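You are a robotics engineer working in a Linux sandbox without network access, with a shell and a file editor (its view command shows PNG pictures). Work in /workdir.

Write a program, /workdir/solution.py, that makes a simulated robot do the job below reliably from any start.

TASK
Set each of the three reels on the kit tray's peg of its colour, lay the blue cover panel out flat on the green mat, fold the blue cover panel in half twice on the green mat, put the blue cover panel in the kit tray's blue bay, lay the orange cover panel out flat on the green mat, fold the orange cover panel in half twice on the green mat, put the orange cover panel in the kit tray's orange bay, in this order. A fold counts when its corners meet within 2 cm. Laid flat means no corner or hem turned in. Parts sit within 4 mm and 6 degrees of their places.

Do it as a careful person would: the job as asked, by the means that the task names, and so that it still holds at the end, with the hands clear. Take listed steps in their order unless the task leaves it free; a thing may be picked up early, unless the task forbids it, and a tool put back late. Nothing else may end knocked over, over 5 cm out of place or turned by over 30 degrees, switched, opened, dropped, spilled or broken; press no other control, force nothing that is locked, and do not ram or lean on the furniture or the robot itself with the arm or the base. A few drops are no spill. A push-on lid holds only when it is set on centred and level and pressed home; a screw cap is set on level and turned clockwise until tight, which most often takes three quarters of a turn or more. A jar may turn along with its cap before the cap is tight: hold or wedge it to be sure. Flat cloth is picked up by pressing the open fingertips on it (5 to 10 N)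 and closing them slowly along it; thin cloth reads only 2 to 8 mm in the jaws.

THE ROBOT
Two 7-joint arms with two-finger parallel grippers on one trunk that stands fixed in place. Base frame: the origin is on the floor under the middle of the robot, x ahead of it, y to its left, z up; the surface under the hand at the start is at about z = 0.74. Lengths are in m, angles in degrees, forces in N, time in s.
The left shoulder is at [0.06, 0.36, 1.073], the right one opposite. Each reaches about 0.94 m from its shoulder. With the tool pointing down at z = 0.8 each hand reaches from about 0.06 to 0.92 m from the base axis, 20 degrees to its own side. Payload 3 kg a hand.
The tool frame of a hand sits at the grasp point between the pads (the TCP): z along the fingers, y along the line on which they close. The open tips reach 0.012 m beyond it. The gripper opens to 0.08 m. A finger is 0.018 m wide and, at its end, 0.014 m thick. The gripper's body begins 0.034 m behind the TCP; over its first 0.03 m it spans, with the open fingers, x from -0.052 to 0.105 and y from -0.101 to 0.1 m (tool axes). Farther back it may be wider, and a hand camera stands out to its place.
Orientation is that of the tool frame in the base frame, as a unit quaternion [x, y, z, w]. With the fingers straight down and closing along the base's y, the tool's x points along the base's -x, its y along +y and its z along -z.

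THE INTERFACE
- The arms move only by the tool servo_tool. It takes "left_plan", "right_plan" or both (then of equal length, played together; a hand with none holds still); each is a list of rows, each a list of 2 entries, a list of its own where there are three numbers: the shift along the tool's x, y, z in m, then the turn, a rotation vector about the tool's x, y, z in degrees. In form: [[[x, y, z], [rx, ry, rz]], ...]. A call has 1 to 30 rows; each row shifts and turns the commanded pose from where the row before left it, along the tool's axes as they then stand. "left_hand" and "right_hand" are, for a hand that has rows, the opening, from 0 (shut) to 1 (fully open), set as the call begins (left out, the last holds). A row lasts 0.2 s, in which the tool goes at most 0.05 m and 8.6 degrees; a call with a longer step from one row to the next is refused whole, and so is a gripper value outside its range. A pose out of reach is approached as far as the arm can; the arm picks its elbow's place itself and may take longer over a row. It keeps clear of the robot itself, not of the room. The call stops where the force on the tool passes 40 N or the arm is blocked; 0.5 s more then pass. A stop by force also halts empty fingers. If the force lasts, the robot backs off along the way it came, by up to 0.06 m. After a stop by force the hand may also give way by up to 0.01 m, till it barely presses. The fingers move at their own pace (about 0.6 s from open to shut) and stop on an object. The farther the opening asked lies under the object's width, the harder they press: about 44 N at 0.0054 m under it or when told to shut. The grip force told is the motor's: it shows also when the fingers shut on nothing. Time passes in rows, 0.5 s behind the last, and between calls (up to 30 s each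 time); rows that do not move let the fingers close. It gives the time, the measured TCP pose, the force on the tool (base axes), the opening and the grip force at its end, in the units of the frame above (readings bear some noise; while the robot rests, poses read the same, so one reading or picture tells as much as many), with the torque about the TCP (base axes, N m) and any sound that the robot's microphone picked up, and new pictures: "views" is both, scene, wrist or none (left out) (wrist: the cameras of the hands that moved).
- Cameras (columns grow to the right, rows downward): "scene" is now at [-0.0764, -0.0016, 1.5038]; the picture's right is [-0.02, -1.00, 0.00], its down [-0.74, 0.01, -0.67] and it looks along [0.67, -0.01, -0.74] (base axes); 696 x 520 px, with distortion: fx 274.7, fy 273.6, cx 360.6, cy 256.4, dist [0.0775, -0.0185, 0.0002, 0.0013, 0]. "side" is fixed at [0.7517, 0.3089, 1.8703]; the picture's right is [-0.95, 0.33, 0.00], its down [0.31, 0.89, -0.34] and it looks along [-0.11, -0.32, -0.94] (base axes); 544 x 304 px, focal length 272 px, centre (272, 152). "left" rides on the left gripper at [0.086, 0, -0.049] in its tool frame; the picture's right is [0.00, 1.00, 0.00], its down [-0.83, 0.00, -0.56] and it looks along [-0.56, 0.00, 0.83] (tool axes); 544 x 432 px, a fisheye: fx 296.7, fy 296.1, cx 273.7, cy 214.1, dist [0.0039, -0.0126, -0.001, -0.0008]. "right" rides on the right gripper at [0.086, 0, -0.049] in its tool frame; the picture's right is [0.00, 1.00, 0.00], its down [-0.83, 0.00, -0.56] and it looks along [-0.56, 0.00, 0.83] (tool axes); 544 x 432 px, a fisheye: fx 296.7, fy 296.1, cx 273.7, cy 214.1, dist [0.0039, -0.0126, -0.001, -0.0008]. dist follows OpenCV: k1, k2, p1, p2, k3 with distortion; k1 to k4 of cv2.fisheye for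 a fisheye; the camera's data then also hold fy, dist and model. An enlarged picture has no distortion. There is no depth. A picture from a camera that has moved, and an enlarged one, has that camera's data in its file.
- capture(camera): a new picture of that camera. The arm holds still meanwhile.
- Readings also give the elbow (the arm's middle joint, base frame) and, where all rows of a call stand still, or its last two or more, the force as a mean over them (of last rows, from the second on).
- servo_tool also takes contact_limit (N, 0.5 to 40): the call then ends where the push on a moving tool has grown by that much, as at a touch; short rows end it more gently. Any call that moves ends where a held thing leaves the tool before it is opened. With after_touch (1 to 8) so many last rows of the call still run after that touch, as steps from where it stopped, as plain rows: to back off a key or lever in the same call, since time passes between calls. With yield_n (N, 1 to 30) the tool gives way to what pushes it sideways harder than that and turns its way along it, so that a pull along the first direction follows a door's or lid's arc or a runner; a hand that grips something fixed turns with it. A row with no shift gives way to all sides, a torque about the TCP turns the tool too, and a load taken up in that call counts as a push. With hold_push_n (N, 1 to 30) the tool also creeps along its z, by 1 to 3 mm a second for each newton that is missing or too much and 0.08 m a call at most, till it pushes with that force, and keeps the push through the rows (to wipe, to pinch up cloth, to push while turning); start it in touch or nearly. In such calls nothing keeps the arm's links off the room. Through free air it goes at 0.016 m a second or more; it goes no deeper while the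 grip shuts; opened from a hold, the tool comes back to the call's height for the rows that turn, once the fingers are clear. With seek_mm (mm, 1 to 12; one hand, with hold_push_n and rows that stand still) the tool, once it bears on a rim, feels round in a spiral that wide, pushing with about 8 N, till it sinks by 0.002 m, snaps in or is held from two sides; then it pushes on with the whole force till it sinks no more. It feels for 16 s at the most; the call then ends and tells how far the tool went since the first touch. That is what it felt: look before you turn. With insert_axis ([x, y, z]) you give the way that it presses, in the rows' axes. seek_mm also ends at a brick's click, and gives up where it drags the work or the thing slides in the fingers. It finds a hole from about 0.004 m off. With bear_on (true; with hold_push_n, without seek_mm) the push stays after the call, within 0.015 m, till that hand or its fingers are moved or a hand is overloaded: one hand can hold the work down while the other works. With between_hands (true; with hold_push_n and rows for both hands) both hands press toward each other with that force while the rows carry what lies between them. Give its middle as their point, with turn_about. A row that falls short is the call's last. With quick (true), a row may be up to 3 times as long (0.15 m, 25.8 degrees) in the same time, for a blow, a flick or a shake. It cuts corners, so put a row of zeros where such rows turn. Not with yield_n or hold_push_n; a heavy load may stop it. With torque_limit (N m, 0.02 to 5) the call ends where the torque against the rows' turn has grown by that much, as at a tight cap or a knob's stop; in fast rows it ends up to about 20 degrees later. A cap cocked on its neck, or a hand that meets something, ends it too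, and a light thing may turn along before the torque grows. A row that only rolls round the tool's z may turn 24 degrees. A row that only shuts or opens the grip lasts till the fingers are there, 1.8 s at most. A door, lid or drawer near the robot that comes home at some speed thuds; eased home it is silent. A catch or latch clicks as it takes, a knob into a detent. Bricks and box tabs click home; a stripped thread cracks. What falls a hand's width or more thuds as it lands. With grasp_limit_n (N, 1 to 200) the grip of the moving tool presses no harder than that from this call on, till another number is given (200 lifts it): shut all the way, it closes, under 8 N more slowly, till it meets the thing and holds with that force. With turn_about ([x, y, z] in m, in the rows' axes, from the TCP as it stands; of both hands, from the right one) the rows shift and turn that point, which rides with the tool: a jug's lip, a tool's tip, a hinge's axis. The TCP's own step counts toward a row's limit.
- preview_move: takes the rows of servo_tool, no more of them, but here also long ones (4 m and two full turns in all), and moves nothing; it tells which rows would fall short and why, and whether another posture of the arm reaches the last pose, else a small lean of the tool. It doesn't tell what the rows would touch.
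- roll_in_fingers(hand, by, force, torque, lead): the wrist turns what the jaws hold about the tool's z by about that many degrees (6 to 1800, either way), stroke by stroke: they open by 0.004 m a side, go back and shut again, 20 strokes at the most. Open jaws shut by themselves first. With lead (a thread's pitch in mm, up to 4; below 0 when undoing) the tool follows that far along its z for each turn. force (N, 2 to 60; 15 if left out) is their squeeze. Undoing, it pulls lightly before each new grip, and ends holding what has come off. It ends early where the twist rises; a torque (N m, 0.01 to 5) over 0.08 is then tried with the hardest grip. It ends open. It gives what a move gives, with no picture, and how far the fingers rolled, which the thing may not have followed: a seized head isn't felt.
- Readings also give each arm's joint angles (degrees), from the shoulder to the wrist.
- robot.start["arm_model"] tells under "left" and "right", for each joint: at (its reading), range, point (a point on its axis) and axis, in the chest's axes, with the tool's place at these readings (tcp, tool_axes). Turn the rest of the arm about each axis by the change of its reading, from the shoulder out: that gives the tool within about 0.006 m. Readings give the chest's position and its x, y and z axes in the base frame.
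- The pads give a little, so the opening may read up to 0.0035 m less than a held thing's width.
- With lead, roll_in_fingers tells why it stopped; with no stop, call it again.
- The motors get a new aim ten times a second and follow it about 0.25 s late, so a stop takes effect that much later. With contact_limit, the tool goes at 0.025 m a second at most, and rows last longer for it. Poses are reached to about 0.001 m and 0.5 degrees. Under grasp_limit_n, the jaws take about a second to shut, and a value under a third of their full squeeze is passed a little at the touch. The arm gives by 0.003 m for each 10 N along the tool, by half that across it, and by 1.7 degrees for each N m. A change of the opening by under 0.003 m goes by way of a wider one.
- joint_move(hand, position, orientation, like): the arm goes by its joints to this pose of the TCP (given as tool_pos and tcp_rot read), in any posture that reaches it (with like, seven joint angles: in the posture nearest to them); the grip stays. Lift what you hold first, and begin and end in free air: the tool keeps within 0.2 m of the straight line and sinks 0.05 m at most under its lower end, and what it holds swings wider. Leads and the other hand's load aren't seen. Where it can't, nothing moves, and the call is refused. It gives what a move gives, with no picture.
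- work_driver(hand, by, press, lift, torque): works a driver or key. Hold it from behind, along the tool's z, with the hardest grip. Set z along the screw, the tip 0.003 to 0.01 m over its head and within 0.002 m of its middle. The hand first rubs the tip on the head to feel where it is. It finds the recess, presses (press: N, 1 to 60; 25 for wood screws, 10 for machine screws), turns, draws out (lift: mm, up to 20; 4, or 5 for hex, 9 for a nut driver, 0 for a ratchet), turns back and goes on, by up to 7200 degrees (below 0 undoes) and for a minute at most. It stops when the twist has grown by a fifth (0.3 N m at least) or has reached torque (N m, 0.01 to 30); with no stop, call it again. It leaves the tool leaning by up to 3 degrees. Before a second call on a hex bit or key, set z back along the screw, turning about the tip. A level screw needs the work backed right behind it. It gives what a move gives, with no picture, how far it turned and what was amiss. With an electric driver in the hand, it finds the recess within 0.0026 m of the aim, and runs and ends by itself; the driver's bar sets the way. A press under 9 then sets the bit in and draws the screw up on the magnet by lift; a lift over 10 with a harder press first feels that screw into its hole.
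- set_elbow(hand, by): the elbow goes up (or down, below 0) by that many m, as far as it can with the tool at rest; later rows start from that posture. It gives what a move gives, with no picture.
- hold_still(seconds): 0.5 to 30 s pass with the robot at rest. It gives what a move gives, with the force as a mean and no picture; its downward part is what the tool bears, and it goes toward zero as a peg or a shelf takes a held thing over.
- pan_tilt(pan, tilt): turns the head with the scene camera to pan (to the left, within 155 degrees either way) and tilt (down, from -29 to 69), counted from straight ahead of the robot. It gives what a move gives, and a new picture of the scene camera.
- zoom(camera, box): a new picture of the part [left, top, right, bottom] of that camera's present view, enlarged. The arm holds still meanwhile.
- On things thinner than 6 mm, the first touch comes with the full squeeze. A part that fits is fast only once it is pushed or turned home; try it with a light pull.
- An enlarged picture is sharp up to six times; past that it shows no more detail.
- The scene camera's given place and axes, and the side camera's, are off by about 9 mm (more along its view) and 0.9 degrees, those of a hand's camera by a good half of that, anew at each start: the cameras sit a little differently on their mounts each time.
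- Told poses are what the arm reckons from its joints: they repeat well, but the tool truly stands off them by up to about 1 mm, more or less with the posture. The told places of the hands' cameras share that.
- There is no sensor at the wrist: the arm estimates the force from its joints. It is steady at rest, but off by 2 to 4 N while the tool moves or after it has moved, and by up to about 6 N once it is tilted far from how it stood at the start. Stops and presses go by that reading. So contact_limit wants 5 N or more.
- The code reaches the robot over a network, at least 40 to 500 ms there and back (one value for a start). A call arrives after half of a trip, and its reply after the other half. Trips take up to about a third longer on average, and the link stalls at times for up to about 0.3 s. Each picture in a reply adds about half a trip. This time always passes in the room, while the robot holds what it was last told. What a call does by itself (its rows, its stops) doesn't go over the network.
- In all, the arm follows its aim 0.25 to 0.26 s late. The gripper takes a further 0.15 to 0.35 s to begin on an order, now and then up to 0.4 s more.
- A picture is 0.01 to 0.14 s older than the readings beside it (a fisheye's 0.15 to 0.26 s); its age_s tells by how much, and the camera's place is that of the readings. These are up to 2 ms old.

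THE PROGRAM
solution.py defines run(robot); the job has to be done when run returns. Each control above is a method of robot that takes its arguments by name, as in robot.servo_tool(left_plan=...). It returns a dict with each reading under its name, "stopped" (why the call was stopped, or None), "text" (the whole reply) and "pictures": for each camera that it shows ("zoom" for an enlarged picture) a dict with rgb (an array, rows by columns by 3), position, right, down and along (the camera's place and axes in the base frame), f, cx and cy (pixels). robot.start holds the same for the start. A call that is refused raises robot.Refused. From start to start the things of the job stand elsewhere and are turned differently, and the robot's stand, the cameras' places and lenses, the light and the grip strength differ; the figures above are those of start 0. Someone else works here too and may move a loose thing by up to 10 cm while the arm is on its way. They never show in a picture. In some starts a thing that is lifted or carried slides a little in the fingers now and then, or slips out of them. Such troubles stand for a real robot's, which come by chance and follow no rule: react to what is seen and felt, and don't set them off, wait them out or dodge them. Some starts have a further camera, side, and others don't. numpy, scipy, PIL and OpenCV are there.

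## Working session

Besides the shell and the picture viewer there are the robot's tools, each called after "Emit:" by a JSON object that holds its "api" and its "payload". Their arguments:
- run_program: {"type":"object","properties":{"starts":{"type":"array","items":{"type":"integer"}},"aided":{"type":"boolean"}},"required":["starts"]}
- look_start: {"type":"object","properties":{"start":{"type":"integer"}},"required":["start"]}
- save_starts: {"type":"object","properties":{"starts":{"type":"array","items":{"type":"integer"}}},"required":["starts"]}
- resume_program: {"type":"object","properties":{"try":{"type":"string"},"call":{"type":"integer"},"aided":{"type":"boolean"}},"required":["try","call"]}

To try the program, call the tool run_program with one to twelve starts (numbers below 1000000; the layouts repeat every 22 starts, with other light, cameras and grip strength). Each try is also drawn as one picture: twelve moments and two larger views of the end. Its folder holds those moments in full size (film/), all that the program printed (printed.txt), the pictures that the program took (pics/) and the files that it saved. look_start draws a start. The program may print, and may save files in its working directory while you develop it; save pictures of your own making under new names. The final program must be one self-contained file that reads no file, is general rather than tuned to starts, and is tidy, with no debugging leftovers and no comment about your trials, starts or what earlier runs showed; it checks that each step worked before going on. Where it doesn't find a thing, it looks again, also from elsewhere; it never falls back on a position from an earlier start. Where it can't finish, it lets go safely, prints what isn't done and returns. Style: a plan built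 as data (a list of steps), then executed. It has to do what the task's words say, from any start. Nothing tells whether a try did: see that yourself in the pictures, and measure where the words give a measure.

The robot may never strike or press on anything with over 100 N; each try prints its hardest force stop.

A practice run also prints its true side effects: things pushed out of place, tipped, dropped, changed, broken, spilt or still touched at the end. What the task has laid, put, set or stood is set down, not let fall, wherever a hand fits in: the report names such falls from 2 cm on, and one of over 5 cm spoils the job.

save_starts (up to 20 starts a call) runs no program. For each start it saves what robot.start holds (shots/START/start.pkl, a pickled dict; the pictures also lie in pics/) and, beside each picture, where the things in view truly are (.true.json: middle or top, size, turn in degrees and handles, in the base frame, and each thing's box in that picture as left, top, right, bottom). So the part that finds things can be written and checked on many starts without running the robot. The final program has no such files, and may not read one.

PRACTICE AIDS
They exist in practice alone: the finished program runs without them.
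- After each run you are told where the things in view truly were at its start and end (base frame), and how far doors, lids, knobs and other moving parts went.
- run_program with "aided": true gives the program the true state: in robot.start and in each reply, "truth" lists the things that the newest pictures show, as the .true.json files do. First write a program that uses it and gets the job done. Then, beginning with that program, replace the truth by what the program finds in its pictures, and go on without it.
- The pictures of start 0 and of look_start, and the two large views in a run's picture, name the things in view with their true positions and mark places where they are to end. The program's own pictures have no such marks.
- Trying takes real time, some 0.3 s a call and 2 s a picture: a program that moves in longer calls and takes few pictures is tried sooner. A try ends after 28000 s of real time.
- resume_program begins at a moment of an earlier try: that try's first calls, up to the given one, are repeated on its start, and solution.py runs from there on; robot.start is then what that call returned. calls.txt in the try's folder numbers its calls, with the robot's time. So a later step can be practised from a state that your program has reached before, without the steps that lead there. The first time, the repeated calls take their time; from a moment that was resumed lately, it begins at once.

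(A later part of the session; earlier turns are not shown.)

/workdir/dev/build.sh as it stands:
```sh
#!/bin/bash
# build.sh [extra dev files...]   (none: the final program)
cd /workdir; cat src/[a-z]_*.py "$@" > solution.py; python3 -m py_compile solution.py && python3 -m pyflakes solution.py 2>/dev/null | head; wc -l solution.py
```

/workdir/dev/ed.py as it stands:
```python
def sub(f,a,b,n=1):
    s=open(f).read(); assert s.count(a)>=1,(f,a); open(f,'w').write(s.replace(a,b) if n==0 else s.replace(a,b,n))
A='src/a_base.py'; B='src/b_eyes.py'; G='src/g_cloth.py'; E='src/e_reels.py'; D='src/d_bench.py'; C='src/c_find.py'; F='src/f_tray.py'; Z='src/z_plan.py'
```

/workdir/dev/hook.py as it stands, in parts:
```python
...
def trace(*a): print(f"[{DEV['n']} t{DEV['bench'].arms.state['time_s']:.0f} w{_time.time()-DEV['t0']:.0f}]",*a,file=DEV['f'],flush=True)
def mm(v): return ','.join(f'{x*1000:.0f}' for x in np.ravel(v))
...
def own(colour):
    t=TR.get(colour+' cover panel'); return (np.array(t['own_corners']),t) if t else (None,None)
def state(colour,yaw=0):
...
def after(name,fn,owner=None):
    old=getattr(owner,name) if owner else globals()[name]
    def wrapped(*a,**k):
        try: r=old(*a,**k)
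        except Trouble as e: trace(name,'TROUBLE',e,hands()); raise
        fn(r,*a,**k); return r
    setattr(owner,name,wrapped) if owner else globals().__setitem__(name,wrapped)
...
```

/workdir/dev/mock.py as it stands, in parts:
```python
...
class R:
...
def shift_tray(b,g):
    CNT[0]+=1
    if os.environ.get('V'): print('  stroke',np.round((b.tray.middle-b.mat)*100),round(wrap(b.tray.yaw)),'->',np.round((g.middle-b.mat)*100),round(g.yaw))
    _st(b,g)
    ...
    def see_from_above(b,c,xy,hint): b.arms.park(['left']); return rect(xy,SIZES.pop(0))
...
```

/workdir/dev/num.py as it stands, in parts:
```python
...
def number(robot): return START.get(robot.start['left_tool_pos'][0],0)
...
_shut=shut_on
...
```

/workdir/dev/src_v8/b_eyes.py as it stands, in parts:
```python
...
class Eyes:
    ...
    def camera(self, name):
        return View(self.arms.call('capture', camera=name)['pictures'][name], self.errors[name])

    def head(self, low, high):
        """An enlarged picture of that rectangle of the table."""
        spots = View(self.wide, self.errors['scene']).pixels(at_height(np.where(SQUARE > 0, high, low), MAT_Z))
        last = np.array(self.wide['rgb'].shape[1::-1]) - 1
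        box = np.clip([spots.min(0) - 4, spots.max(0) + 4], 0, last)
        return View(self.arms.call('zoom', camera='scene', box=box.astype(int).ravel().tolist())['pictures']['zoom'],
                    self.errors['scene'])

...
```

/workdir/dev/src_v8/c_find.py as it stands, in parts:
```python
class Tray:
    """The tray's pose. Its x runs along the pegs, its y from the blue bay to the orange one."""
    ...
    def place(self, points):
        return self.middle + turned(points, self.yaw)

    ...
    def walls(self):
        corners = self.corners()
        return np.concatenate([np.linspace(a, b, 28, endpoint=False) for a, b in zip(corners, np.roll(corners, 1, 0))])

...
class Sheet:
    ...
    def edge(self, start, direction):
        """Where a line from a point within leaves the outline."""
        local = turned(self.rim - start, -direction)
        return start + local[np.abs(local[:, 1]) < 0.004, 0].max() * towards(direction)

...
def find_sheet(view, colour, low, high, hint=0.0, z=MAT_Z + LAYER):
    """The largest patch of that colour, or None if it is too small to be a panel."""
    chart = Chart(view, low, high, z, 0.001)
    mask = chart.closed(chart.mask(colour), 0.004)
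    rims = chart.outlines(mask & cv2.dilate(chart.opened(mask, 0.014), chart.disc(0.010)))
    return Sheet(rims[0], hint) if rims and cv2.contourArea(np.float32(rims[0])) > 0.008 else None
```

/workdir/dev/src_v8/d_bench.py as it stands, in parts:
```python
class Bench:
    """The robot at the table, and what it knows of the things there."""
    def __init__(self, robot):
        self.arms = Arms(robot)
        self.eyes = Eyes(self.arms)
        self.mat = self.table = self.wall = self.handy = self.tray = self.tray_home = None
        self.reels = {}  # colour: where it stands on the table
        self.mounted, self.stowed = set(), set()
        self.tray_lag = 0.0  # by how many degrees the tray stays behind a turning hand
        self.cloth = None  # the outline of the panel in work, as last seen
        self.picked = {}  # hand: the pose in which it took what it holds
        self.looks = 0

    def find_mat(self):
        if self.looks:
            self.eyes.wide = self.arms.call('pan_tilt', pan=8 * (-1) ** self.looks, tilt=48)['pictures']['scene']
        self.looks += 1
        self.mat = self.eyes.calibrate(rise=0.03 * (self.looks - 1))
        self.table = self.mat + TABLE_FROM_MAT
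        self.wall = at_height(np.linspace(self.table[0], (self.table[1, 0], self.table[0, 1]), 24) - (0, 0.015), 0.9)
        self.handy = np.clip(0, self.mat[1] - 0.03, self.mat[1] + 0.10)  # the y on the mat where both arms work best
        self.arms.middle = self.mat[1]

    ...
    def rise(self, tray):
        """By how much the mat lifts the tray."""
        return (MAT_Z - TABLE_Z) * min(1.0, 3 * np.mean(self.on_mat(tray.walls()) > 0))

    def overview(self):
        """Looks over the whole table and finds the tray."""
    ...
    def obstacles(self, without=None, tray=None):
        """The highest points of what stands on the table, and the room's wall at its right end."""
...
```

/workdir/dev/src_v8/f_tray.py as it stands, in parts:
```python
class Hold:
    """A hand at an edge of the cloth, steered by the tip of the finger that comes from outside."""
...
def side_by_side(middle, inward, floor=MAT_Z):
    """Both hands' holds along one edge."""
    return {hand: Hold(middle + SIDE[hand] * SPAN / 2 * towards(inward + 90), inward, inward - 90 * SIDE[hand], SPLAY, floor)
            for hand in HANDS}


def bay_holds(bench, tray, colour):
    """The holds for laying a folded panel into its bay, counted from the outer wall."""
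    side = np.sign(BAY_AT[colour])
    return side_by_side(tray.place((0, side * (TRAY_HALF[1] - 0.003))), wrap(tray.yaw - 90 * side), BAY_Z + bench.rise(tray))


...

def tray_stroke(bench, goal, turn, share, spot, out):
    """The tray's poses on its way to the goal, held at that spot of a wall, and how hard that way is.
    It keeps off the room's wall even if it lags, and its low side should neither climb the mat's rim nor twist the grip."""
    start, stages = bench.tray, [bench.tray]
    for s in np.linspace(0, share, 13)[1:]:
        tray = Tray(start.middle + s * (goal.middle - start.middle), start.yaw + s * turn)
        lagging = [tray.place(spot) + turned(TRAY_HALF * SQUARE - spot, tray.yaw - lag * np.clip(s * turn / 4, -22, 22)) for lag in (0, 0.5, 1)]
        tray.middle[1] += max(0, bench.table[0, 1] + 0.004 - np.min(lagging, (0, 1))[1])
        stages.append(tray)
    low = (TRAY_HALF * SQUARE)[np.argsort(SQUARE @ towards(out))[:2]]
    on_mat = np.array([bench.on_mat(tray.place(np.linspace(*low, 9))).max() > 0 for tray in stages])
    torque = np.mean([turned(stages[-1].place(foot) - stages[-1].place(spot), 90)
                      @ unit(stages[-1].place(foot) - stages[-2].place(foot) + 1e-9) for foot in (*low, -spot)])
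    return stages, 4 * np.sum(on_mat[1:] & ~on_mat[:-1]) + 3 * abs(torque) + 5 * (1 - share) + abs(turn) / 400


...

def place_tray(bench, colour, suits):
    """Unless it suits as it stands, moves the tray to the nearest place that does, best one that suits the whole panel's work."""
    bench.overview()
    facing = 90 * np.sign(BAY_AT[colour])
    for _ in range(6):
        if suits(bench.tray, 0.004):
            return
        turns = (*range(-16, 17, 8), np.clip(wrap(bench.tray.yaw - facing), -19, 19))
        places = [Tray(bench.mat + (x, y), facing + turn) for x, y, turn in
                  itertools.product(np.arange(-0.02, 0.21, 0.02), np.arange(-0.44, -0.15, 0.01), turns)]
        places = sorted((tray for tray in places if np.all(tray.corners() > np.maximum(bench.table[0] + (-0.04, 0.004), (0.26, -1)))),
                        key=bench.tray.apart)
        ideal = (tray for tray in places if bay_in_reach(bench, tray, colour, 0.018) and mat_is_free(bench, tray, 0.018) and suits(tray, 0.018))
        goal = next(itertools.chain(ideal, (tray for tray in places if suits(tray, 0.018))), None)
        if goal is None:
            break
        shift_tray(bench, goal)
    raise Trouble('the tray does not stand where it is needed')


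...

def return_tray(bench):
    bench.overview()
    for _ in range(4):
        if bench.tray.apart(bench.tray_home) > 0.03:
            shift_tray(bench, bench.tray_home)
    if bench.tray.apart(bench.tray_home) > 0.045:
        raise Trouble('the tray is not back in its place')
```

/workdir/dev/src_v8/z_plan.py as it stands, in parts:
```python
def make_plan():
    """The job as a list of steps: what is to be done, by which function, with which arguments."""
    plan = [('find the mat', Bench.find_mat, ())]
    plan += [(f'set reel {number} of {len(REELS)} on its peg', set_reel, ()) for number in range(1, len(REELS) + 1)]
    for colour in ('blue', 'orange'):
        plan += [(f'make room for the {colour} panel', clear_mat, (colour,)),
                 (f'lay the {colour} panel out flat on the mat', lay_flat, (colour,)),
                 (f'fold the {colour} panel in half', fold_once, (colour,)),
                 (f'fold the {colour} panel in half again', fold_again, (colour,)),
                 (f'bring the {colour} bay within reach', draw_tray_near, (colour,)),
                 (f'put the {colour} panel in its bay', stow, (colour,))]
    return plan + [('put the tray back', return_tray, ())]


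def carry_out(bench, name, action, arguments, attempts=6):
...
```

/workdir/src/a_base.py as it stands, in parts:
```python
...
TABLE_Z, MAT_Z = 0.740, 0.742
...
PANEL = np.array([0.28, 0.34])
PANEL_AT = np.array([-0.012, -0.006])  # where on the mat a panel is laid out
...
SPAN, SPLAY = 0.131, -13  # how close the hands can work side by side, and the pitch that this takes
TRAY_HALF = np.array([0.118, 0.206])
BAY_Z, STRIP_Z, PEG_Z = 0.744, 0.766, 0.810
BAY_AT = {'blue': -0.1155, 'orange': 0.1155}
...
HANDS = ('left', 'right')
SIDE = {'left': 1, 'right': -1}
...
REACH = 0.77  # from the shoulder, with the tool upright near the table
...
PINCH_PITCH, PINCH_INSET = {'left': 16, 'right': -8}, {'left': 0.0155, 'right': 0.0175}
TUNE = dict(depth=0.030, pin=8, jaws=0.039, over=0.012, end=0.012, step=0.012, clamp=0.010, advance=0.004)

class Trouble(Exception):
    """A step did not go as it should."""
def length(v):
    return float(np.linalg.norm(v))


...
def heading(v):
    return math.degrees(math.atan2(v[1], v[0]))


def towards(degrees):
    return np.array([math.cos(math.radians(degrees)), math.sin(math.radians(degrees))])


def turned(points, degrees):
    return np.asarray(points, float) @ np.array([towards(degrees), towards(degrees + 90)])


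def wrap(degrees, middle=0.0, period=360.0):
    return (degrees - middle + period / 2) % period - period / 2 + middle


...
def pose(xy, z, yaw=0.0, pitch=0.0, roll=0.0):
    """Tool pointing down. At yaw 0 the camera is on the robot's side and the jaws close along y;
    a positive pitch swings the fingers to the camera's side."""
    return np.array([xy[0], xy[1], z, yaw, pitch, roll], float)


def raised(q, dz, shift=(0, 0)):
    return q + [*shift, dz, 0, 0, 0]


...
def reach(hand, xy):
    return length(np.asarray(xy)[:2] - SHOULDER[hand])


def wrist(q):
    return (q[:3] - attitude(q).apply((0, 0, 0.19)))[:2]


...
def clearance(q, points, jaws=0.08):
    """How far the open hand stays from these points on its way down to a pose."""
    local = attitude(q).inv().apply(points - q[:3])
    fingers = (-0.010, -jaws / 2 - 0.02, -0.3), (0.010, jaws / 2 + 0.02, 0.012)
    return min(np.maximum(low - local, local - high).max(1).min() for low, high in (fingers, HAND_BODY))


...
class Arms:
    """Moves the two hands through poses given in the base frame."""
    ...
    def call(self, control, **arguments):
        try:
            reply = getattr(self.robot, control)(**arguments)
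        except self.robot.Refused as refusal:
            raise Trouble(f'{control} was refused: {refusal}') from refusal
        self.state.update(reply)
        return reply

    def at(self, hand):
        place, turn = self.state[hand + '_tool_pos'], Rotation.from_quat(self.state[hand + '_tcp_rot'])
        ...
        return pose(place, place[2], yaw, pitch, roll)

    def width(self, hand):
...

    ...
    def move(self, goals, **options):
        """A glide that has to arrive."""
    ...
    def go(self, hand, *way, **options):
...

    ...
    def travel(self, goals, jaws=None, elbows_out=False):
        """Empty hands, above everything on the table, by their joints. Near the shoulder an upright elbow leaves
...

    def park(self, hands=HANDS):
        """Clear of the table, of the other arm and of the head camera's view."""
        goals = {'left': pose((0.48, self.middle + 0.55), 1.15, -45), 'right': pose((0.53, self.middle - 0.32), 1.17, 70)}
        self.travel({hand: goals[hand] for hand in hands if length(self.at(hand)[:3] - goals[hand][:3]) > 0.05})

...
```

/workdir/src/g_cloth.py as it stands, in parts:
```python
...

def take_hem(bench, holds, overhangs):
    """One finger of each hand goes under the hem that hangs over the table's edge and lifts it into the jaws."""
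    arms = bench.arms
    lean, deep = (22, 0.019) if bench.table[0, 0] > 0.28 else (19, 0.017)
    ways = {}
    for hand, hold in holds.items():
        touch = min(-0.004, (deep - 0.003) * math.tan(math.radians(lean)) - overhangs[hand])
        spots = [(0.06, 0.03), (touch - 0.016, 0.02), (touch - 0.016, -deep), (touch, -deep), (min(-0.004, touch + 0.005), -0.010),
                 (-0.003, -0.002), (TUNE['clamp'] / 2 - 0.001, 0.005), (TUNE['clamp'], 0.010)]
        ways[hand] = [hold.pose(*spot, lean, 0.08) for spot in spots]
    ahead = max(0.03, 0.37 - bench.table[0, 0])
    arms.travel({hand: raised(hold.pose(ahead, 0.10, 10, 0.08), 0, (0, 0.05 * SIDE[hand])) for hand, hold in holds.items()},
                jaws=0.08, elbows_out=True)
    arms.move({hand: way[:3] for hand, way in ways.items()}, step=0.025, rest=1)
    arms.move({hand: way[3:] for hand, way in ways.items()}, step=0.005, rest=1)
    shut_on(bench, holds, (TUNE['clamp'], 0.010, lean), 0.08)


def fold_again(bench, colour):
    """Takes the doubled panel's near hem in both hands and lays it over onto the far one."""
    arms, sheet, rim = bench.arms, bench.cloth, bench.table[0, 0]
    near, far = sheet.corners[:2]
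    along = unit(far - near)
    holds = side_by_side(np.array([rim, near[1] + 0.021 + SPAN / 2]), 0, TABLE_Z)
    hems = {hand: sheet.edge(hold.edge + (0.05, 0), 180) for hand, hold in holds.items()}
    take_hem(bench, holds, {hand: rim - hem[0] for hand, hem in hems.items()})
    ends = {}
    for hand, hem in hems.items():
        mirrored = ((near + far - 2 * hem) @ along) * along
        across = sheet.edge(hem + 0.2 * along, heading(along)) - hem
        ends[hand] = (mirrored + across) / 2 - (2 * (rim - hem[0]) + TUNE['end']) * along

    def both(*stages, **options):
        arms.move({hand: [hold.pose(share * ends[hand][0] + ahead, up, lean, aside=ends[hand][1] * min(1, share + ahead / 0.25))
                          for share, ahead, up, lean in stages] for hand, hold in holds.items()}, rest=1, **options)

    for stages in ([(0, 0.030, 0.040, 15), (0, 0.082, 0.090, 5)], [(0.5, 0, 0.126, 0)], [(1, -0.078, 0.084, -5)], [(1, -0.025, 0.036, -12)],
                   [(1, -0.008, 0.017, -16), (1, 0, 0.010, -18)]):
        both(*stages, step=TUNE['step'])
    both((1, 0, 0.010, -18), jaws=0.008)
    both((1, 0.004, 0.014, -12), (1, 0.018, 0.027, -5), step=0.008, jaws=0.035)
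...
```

```bash
cd /workdir && cp -r src dev/src_v9 && python3 - <<'E'
exec(open('dev/ed.py').read())
s=open(G).read(); i=s.index('def take_hem(')
s=s[:i]+'''def take_hem(bench, holds, overhangs):
    """One finger of each hand goes under the hem that hangs over the table's edge and lifts it into the jaws."""
    arms = bench.arms
    lean, deep = (22, 0.019) if bench.table[0, 0] > 0.28 else (19, 0.017)
    ways = {}
    for hand, hold in holds.items():
        touch = min(-0.004, (deep - 0.003) * math.tan(math.radians(lean)) - overhangs[hand])
        spots = [(0.06, 0.03), (touch - 0.016, 0.02), (touch - 0.016, -deep), (touch, -deep), (min(-0.004, touch + 0.005), -0.010),
                 (-0.003, -0.002), (TUNE['clamp'] / 2 - 0.001, 0.005), (TUNE['clamp'], TUNE['up'])]
        ways[hand] = [hold.pose(*spot, lean, 0.08) for spot in spots]
    ahead = max(0.03, 0.37 - bench.table[0, 0])
    arms.travel({hand: raised(hold.pose(ahead, 0.10, 10, 0.08), 0, (0, 0.05 * SIDE[hand])) for hand, hold in holds.items()},
                jaws=0.08, elbows_out=True)
    arms.move({hand: way[:3] for hand, way in ways.items()}, step=0.025, rest=1)
    arms.move({hand: way[3:] for hand, way in ways.items()}, step=0.005, rest=1)
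    shut_on(bench, holds, (TUNE['clamp'], TUNE['up'], lean), 0.08)
    lead(arms, holds, (0.03, 0.04, 15), (0.08, 0.10, 5), step=0.025)
    bench.picked.update({hand: hold.pose(0.16, 0.015) for hand, hold in holds.items()})


def lead(arms, holds, *spots, **options):
    """Moves the hands, in step, through spots that are counted from their holds."""
    arms.move({hand: [hold.pose(*spot) for spot in spots] for hand, hold in holds.items()}, rest=1, **options)


def release_hem(bench, holds, jaws):
    """Opens the leaning jaws and backs them off, so that the hem falls outward and lies flat."""
    lead(bench.arms, holds, (0, 0.011, 18), jaws=0.009)
    lead(bench.arms, holds, (-0.004, 0.015, 12), (-0.018, 0.030, 5), step=0.008, jaws=jaws)
    bench.picked.clear()
    lead(bench.arms, holds, (-0.018, 0.06, 0), (0.08, 0.13, 0))


def nearest_tip(sheet):
    """The corner of an outline that points at the robot."""
    return sheet.rim[sheet.rim[:, 0] < sheet.rim[:, 0].min() + 0.003].mean(0) - (0.0015, 0)


def see_tip(bench, colour, aim):
    """Where the corner that was laid at that aim really lies."""
    low, high = aim - (0.05, 0.13), aim + 0.13
    sheet = find_sheet(bench.eyes.head(low, high), colour, low, high, z=TABLE_Z)
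    return aim if sheet is None or length(nearest_tip(sheet) - aim) > 0.03 else nearest_tip(sheet)


def fold_again(bench, colour):
    """Lifts the doubled panel by its near hem, trails it back onto the mat aslant, and folds the held hem onto the free one.
    All four corners then lie together, a little over the table's edge."""
    arms, sheet, rim = bench.arms, bench.cloth, bench.table[0, 0]
    near, far = sheet.corners[:2]
    holds = side_by_side(np.array([rim, near[1] + 0.021 + SPAN / 2]), 0, TABLE_Z)
    grips = {hand: turned(hold.edge - near, -heading(far - near)) for hand, hold in holds.items()}
    aim = bench.stack_at
    aslant = lambda tip, share: {hand: Hold(tip + turned((share * (grip[0] + TUNE['end']), grip[1]), SKEW), SKEW, SKEW - 90 * SIDE[hand],
                                            SPLAY, TABLE_Z) for hand, grip in grips.items()}
    take_hem(bench, holds, {hand: rim - sheet.edge(hold.edge + (0.05, 0), 180)[0] for hand, hold in holds.items()})
    arms.raise_elbow('right', 0.03)
    aside = aim[1] - near[1]
    lead(arms, holds, (0.13, 0.19, 0, 0, 0.4 * aside), (0.15, 0.29, -10, 0, 0.9 * aside), step=0.025)
    lead(arms, aslant(aim, 0), (-0.015, 0.28, -15), step=0.02, turn=5)
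    lead(arms, aslant(aim, 0), (-0.005, 0.24, -15), (0.05, 0.205, -15), (0.115, 0.163, -12), (0.17, 0.121, -10), (0.21, 0.082, -8), step=0.02)
    lands = aslant(see_tip(bench, colour, aim) + turned((0, TUNE['side']), SKEW), 1)
    lead(arms, lands, (0.13, 0.118, 0), (0.078, 0.084, 5), (0.025, 0.036, 12), step=0.015)
    lead(arms, lands, (0.008, 0.017, 16), (0, 0.011, 18), step=0.012)
    release_hem(bench, lands, 0.035)
    bench.cloth = see_from_above(bench, colour, aim + (0.11, 0), SKEW)
    if not 0.21 < bench.cloth.area / PANEL.prod() < 0.3:
        raise Trouble('the second fold is poor')


def stow(bench, colour):
    """Takes the folded panel by its four corners and trails it into its bay along the diagonal."""
    arms, packet, rim = bench.arms, bench.cloth, bench.table[0, 0]
    tip = nearest_tip(packet)
    pick = Hold(np.array([rim, tip[1]]), 0, 90, 0, TABLE_Z)
    drop = bay_hold(bench, bench.tray, colour, rim - tip[0] + TUNE['flap'], -packet.yaw)
    free = length(PANEL / 2) - (rim - tip[0] + TUNE['flap'])
    arms.park(['left'])
    take_hem(bench, {'right': pick}, {'right': rim - tip[0]})
    arms.raise_elbow('right', 0.2)
    arms.go('right', pick.pose(0.14, 0.23), pick.pose(0.14, 0.30), drop.pose(free - 0.005, 0.30), step=0.025, turn=6, rest=3)
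    lead(arms, {'right': drop}, *[(along * free, up * free + 0.011, lean) for along, up, lean in TRAIL], step=0.015)
    release_hem(bench, {'right': drop}, 0.022)
    bench.stowed.add(colour)
    bench.cloth = see_from_above(bench, colour, bench.tray.place((0, BAY_AT[colour])), bench.tray.yaw + 90)
'''
open(G,'w').write(s)
sub(A,"TUNE = dict(depth=0.030, pin=8, jaws=0.039, over=0.012, end=0.012, step=0.012, clamp=0.010, advance=0.004)",
"""SKEW = -45  # how the twice folded panel is turned on the mat
# The way of a hand that trails a hanging panel down: back and up in parts of its length, and the hand's lean.
TRAIL = [(0.98, 1.0, 0), (0.95, 0.86, 5), (0.62, 0.68, 10), (0.33, 0.44, 15), (0.13, 0.2, 18), (0.03, 0.05, 18), (0, 0, 18)]
TUNE = dict(jaws=0.039, over=0.012, end=0.014, clamp=0.010, up=0.010, side=0.002, flap=0.015)""")
sub(A,"    def park(self, hands=HANDS):","""    def raise_elbow(self, hand, by):
        \"\"\"Takes an elbow that was swung out away from the room's wall.\"\"\"
        self.call('set_elbow', hand=hand, by=by)

    def park(self, hands=HANDS):""")
sub(D,"self.wall = self.handy =","self.wall = self.handy = self.stack_at =")
sub(D,"        self.arms.middle = self.mat[1]","        self.stack_at = np.array([self.table[0, 0] - 0.022, max(self.mat[1] + 0.07, -0.015)])  # where the four corners are to meet\n        self.arms.middle = self.mat[1]")
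s=open(F).read(); i=s.index('def bay_holds('); j=s.index('def tray_stroke(')
s=s[:i]+'''def bay_hold(bench, tray, colour, flap=0.04, diagonal=-SKEW):
    """Where a hand lets go of a folded panel that it holds that far from the corners, which go to the bay's outer wall."""
    side = np.sign(BAY_AT[colour])
    inward = tray.yaw - 90 * side
    corner = tray.place((0, side * (TRAY_HALF[1] - 0.003))) + turned((0.020, -0.080), inward)
    return Hold(corner + flap * towards(inward + diagonal), inward + diagonal, inward + diagonal + 90, 0, BAY_Z + bench.rise(tray))


def bay_in_reach(bench, tray, colour, margin):
    """Whether the bay is on the tray's far side, where the right hand works freely, but not too far."""
    hold = bay_hold(bench, tray, colour)
    return (abs(wrap(tray.yaw + 90 * np.sign(BAY_AT[colour]))) < 28 - 400 * margin
            and reach('right', wrist(hold.pose(-0.01, 0, 18))) < REACH + 0.02 - margin)


def mat_is_free(bench, tray, margin):
    """Whether the tray leaves room for an open panel, and for the right hand in both folds."""
    things = bench.obstacles(tray=tray)
    poses = [pose(bench.mat + (0.11, -0.02), 0.757, 180, -8),
             Hold(bench.stack_at, SKEW, SKEW + 90, SPLAY, TABLE_Z).pose(0.21, 0.082, -8),
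             side_by_side(np.array([bench.table[0, 0], bench.handy]), 0, TABLE_Z)['right'].pose(-0.02, -0.019, 22, 0.08)]
    return ((np.abs(tray.walls() - bench.mat - PANEL_AT) - PANEL / 2).max(1).min() > 0.012 + margin
            and min(clearance(q, things) for q in poses) > margin)


'''+s[j:]
i=s.index('def place_tray('); j=s.index('def return_tray(')
s=s[:i]+'''def place_tray(bench, colour):
    """Unless it suits as it stands, moves the tray to the nearest place that is clear of the mat, with that bay on the far side."""
    suits = lambda tray, margin: bay_in_reach(bench, tray, colour, margin) and mat_is_free(bench, tray, margin)
    facing = -90 * np.sign(BAY_AT[colour])
    bench.overview()
    for _ in range(6):
        if suits(bench.tray, 0.004):
            return
        turns = (*range(-16, 17, 8), np.clip(wrap(bench.tray.yaw - facing), -19, 19))
        places = [Tray(bench.mat + (x, y), facing + turn) for x, y, turn in
                  itertools.product(np.arange(-0.04, 0.21, 0.01), np.arange(-0.44, -0.15, 0.01), turns)]
        places = sorted((tray for tray in places if np.all(tray.corners() > np.maximum(bench.table[0] + (-0.04, 0.004), (0.26, -1)))),
                        key=bench.tray.apart)
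        goal = next((tray for tray in places if suits(tray, 0.018)), None)
        if goal is None:
            break
        shift_tray(bench, goal)
    raise Trouble('the tray does not stand where it is needed')


'''+s[j:]
open(F,'w').write(s)
sub(Z,"(f'make room for the {colour} panel', clear_mat, (colour,))","(f'make room for the {colour} panel', place_tray, (colour,))")
sub(Z,"(f'bring the {colour} bay within reach', draw_tray_near, (colour,))","(f'have the {colour} bay within reach', place_tray, (colour,))")
E
cat > dev/z4.py <<'E'


def tell(*a): trace('>>',*a)
def corners(o,yaw):
    C,t=own(DEV['colour']); C=C[[2,3,0,1]] if DEV['colour']=='orange' else C
    D=np.linalg.norm(C[:,None]-C[None],axis=2).max()
    return (f'M{D*1000:.0f} ' if D<.15 else '')+' '.join(mm([*turned(c[:2]-o[:2],-yaw),c[2]-.742]) for c in C)+f" top{t['top_z']*1000-742:.0f} o{t['lies_open']}"
after('see_tip',lambda r,b,c,aim: tell('flat',corners(aim,SKEW),'seen',mm(turned(r-aim,-SKEW))))
def shut_on(bench,holds,spot,jaws):
    o=np.array([bench.table[0,0],bench.mat[1]]); edge=abs(list(holds.values())[0].inward)<1
    if edge and DEV.get('more'): bench.eyes.camera('right'); tell('open',corners(o,0))
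    _shut(bench,holds,spot,jaws)
    if edge: bench.eyes.camera('right'); tell('shut',corners(o,0),'w',*[f'{bench.arms.width(h)*1000:.1f}' for h in holds])
def _ab(r,b,c,xy,hint):
    if hint==SKEW: tell('fold2',corners(b.stack_at,SKEW),'seen',mm(turned(nearest_tip(r)-b.stack_at,-SKEW)),f'{r.yaw:.0f}',mm(r.size))
    elif hint==0: tell('fold1',state(c))
    else:
        inward=b.tray.yaw-90*np.sign(BAY_AT[c]); m=b.tray.place((0,BAY_AT[c]))
        tell('stowed',corners(m,inward),'seen',mm(turned(r.middle-m,-inward)),f'{wrap(r.yaw-inward,0,180):.0f}',mm(r.size),f'{r.area/PANEL.prod():.2f}')
after('see_from_above',_ab)
_rel=release_hem
def release_hem(bench,holds,jaws):
    if len(holds)==1 and DEV.get('more'): bench.eyes.camera('right')
    _rel(bench,holds,jaws)
_re=Arms.raise_elbow
def _re2(self,hand,by):
    p,e=self.at(hand),np.array(self.state[hand+'_elbow']); _re(self,hand,by); tell('elbow',mm(e),'->',mm(self.state[hand+'_elbow']),'tool',mm((self.at(hand)-p)[:3]))
Arms.raise_elbow=_re2
def run(robot):
    bench=Bench(robot); N=DEV['N']=number(robot); DEV['more']=MORE
    TUNE.update(VARIANTS[(ORDER.index(N) if N in ORDER else 0)%len(VARIANTS)]); tell('VARIANT',VARIANTS[(ORDER.index(N) if N in ORDER else 0)%len(VARIANTS)])
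    for name,action,args in make_plan()[:STEPS]:
        if args: DEV['colour']=args[0]
        if not carry_out(bench,name,action,args,1 if action in(fold_again,stow) else 3) and 'reel' not in name: break
    try: bench.arms.park()
    except Trouble: pass
    bench.eyes.head(*bench.table)
E
cat > dev/v.py <<'E'
ORDER=[1,2,4,5,7,8,10,12,13,14,17,20]; STEPS=10; MORE=True
VARIANTS=[dict(clamp=.007),dict(clamp=.010,up=.013)]
E
sed -i 's/^after(.see_from_above.,_above)/after("see_from_above",_above)/' dev/hook.py
dev/build.sh dev/hook.py dev/num.py dev/z4.py dev/v.py; cat dev/mock.py | head -60
```

```text
1452 solution.py
# dry run of the cloth steps with ideal kinematics, for all layouts
import os,sys,pickle,time; sys.path.insert(0,'dev')
exec(open('dev/sol.py').read()); from tab import tr
class R:
    class Refused(Exception): pass
    def __init__(s,st): s.start=st; s.s={k:v for k,v in st.items() if k!='pictures'}; s.log=[]; s.calls=0; s.rows=0
    def servo_tool(s,**k):
        s.calls+=1; s.rows+=max(len(k.get(h+'_plan',[])) for h in HANDS)
        for h in HANDS:
            p=np.array(s.s[h+'_tool_pos']); q=Rotation.from_quat(s.s[h+'_tcp_rot']); m=3 if k.get('quick') else 1
            for d,r in k.get(h+'_plan',[]):
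                assert length(d)<=0.05*m and length(r)<=8.6*m,(d,r)
                p=p+q.apply(d); q=q*Rotation.from_rotvec(r,degrees=True)
                yaw=heading(q.as_matrix()[:2,1])-90
                s.log.append((h,reach(h,p-q.apply((0,0,.19))),abs(wrap(yaw-easy_yaw(h,p))),p[2]))
            s.s[h+'_tool_pos']=p; s.s[h+'_tcp_rot']=q.as_quat()
            if h+'_hand' in k: s.s[h+'_gripper_width']=max(0.002,k[h+'_hand']*.08)
            s.s[h+'_ft_force']=[0,0,6]
        return dict(s.s,stopped=None)
    def joint_move(s,hand,position,orientation,like): s.s[hand+'_tool_pos']=position; s.s[hand+'_tcp_rot']=orientation; return dict(s.s,stopped=None)
    def take(s):
        o=' '.join(f"{h[0]}{min(l[1] for l in L):.2f}-{max(l[1] for l in L):.2f}/{max(l[2] for l in L):.0f}" for h in HANDS for L in [[l for l in s.log if l[0]==h and l[3]<1.0]] if L); s.log=[]; return o
def rect(c,size,yaw=0):
    C=c+turned(np.array(size)/2*SQUARE,yaw); return Sheet(np.concatenate([np.linspace(a,b,200,endpoint=False) for a,b in zip(C,np.roll(C,-1,0))]))
CNT=[0]; _st=shift_tray
def shift_tray(b,g):
    CNT[0]+=1
    if os.environ.get('V'): print('  stroke',np.round((b.tray.middle-b.mat)*100),round(wrap(b.tray.yaw)),'->',np.round((g.middle-b.mat)*100),round(g.yaw))
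    _st(b,g)
for n in map(int,sys.argv[1:]) if sys.argv[1:] else range(22):
    d=tr(n); r=R(pickle.load(open(f'shots/{n}/start.pkl','rb'))); b=Bench(r); m=np.array(d['green mat']['top'][:2]); b.eyes.calibrate=lambda rise: m; b.find_mat()
    b.arms.posture=lambda *a: np.zeros(7)
    c=np.array(d['kit tray']['centre'][:2]); o=np.array(d["kit tray's orange bay"]['top'][:2]); b.tray=home=Tray(c,heading(o-c)-90); b.mounted=set(REELS)
    b.overview=lambda: b.arms.park(); b.eyes.camera=lambda h: None; b.track_tray=lambda v: False
    t0=time.time(); b.tray_home=home; out=f"{n} mat {b.mat*100} tray {np.round((home.middle-b.mat)*100)} {wrap(home.yaw):.0f}"; r.take()
    see_panel=lambda b,*a,**k: rect(b.mat+PANEL_AT,PANEL)
    def see_from_above(b,c,xy,hint): b.arms.park(['left']); return rect(xy,SIZES.pop(0))
    def trayinfo(tag):
        global out
        out+=f" [{tag} {CNT[0]} {np.round((b.tray.middle-b.mat)*100).astype(int)} {wrap(b.tray.yaw):.0f}]"; CNT[0]=0; r.take()
    try:
        for colour in BAY_AT:
            SIZES=[(.292,.172),(.145,.172),(.145,.172),(.145,.172)]
            clear_mat(b,colour); trayinfo('clear')
            fold_once(b,colour); a=r.take(); fold_again(b,colour); f=r.take()
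            draw_tray_near(b,colour); trayinfo('near')
            stow(b,colour)
            out+=f' {r.take()}\n   '
        return_tray(b); trayinfo('back')
    except Trouble as e: out+=f' TROUBLE {e}'; CNT[0]=0
    print(out,f'{time.time()-t0:.1f}s',flush=True)
```

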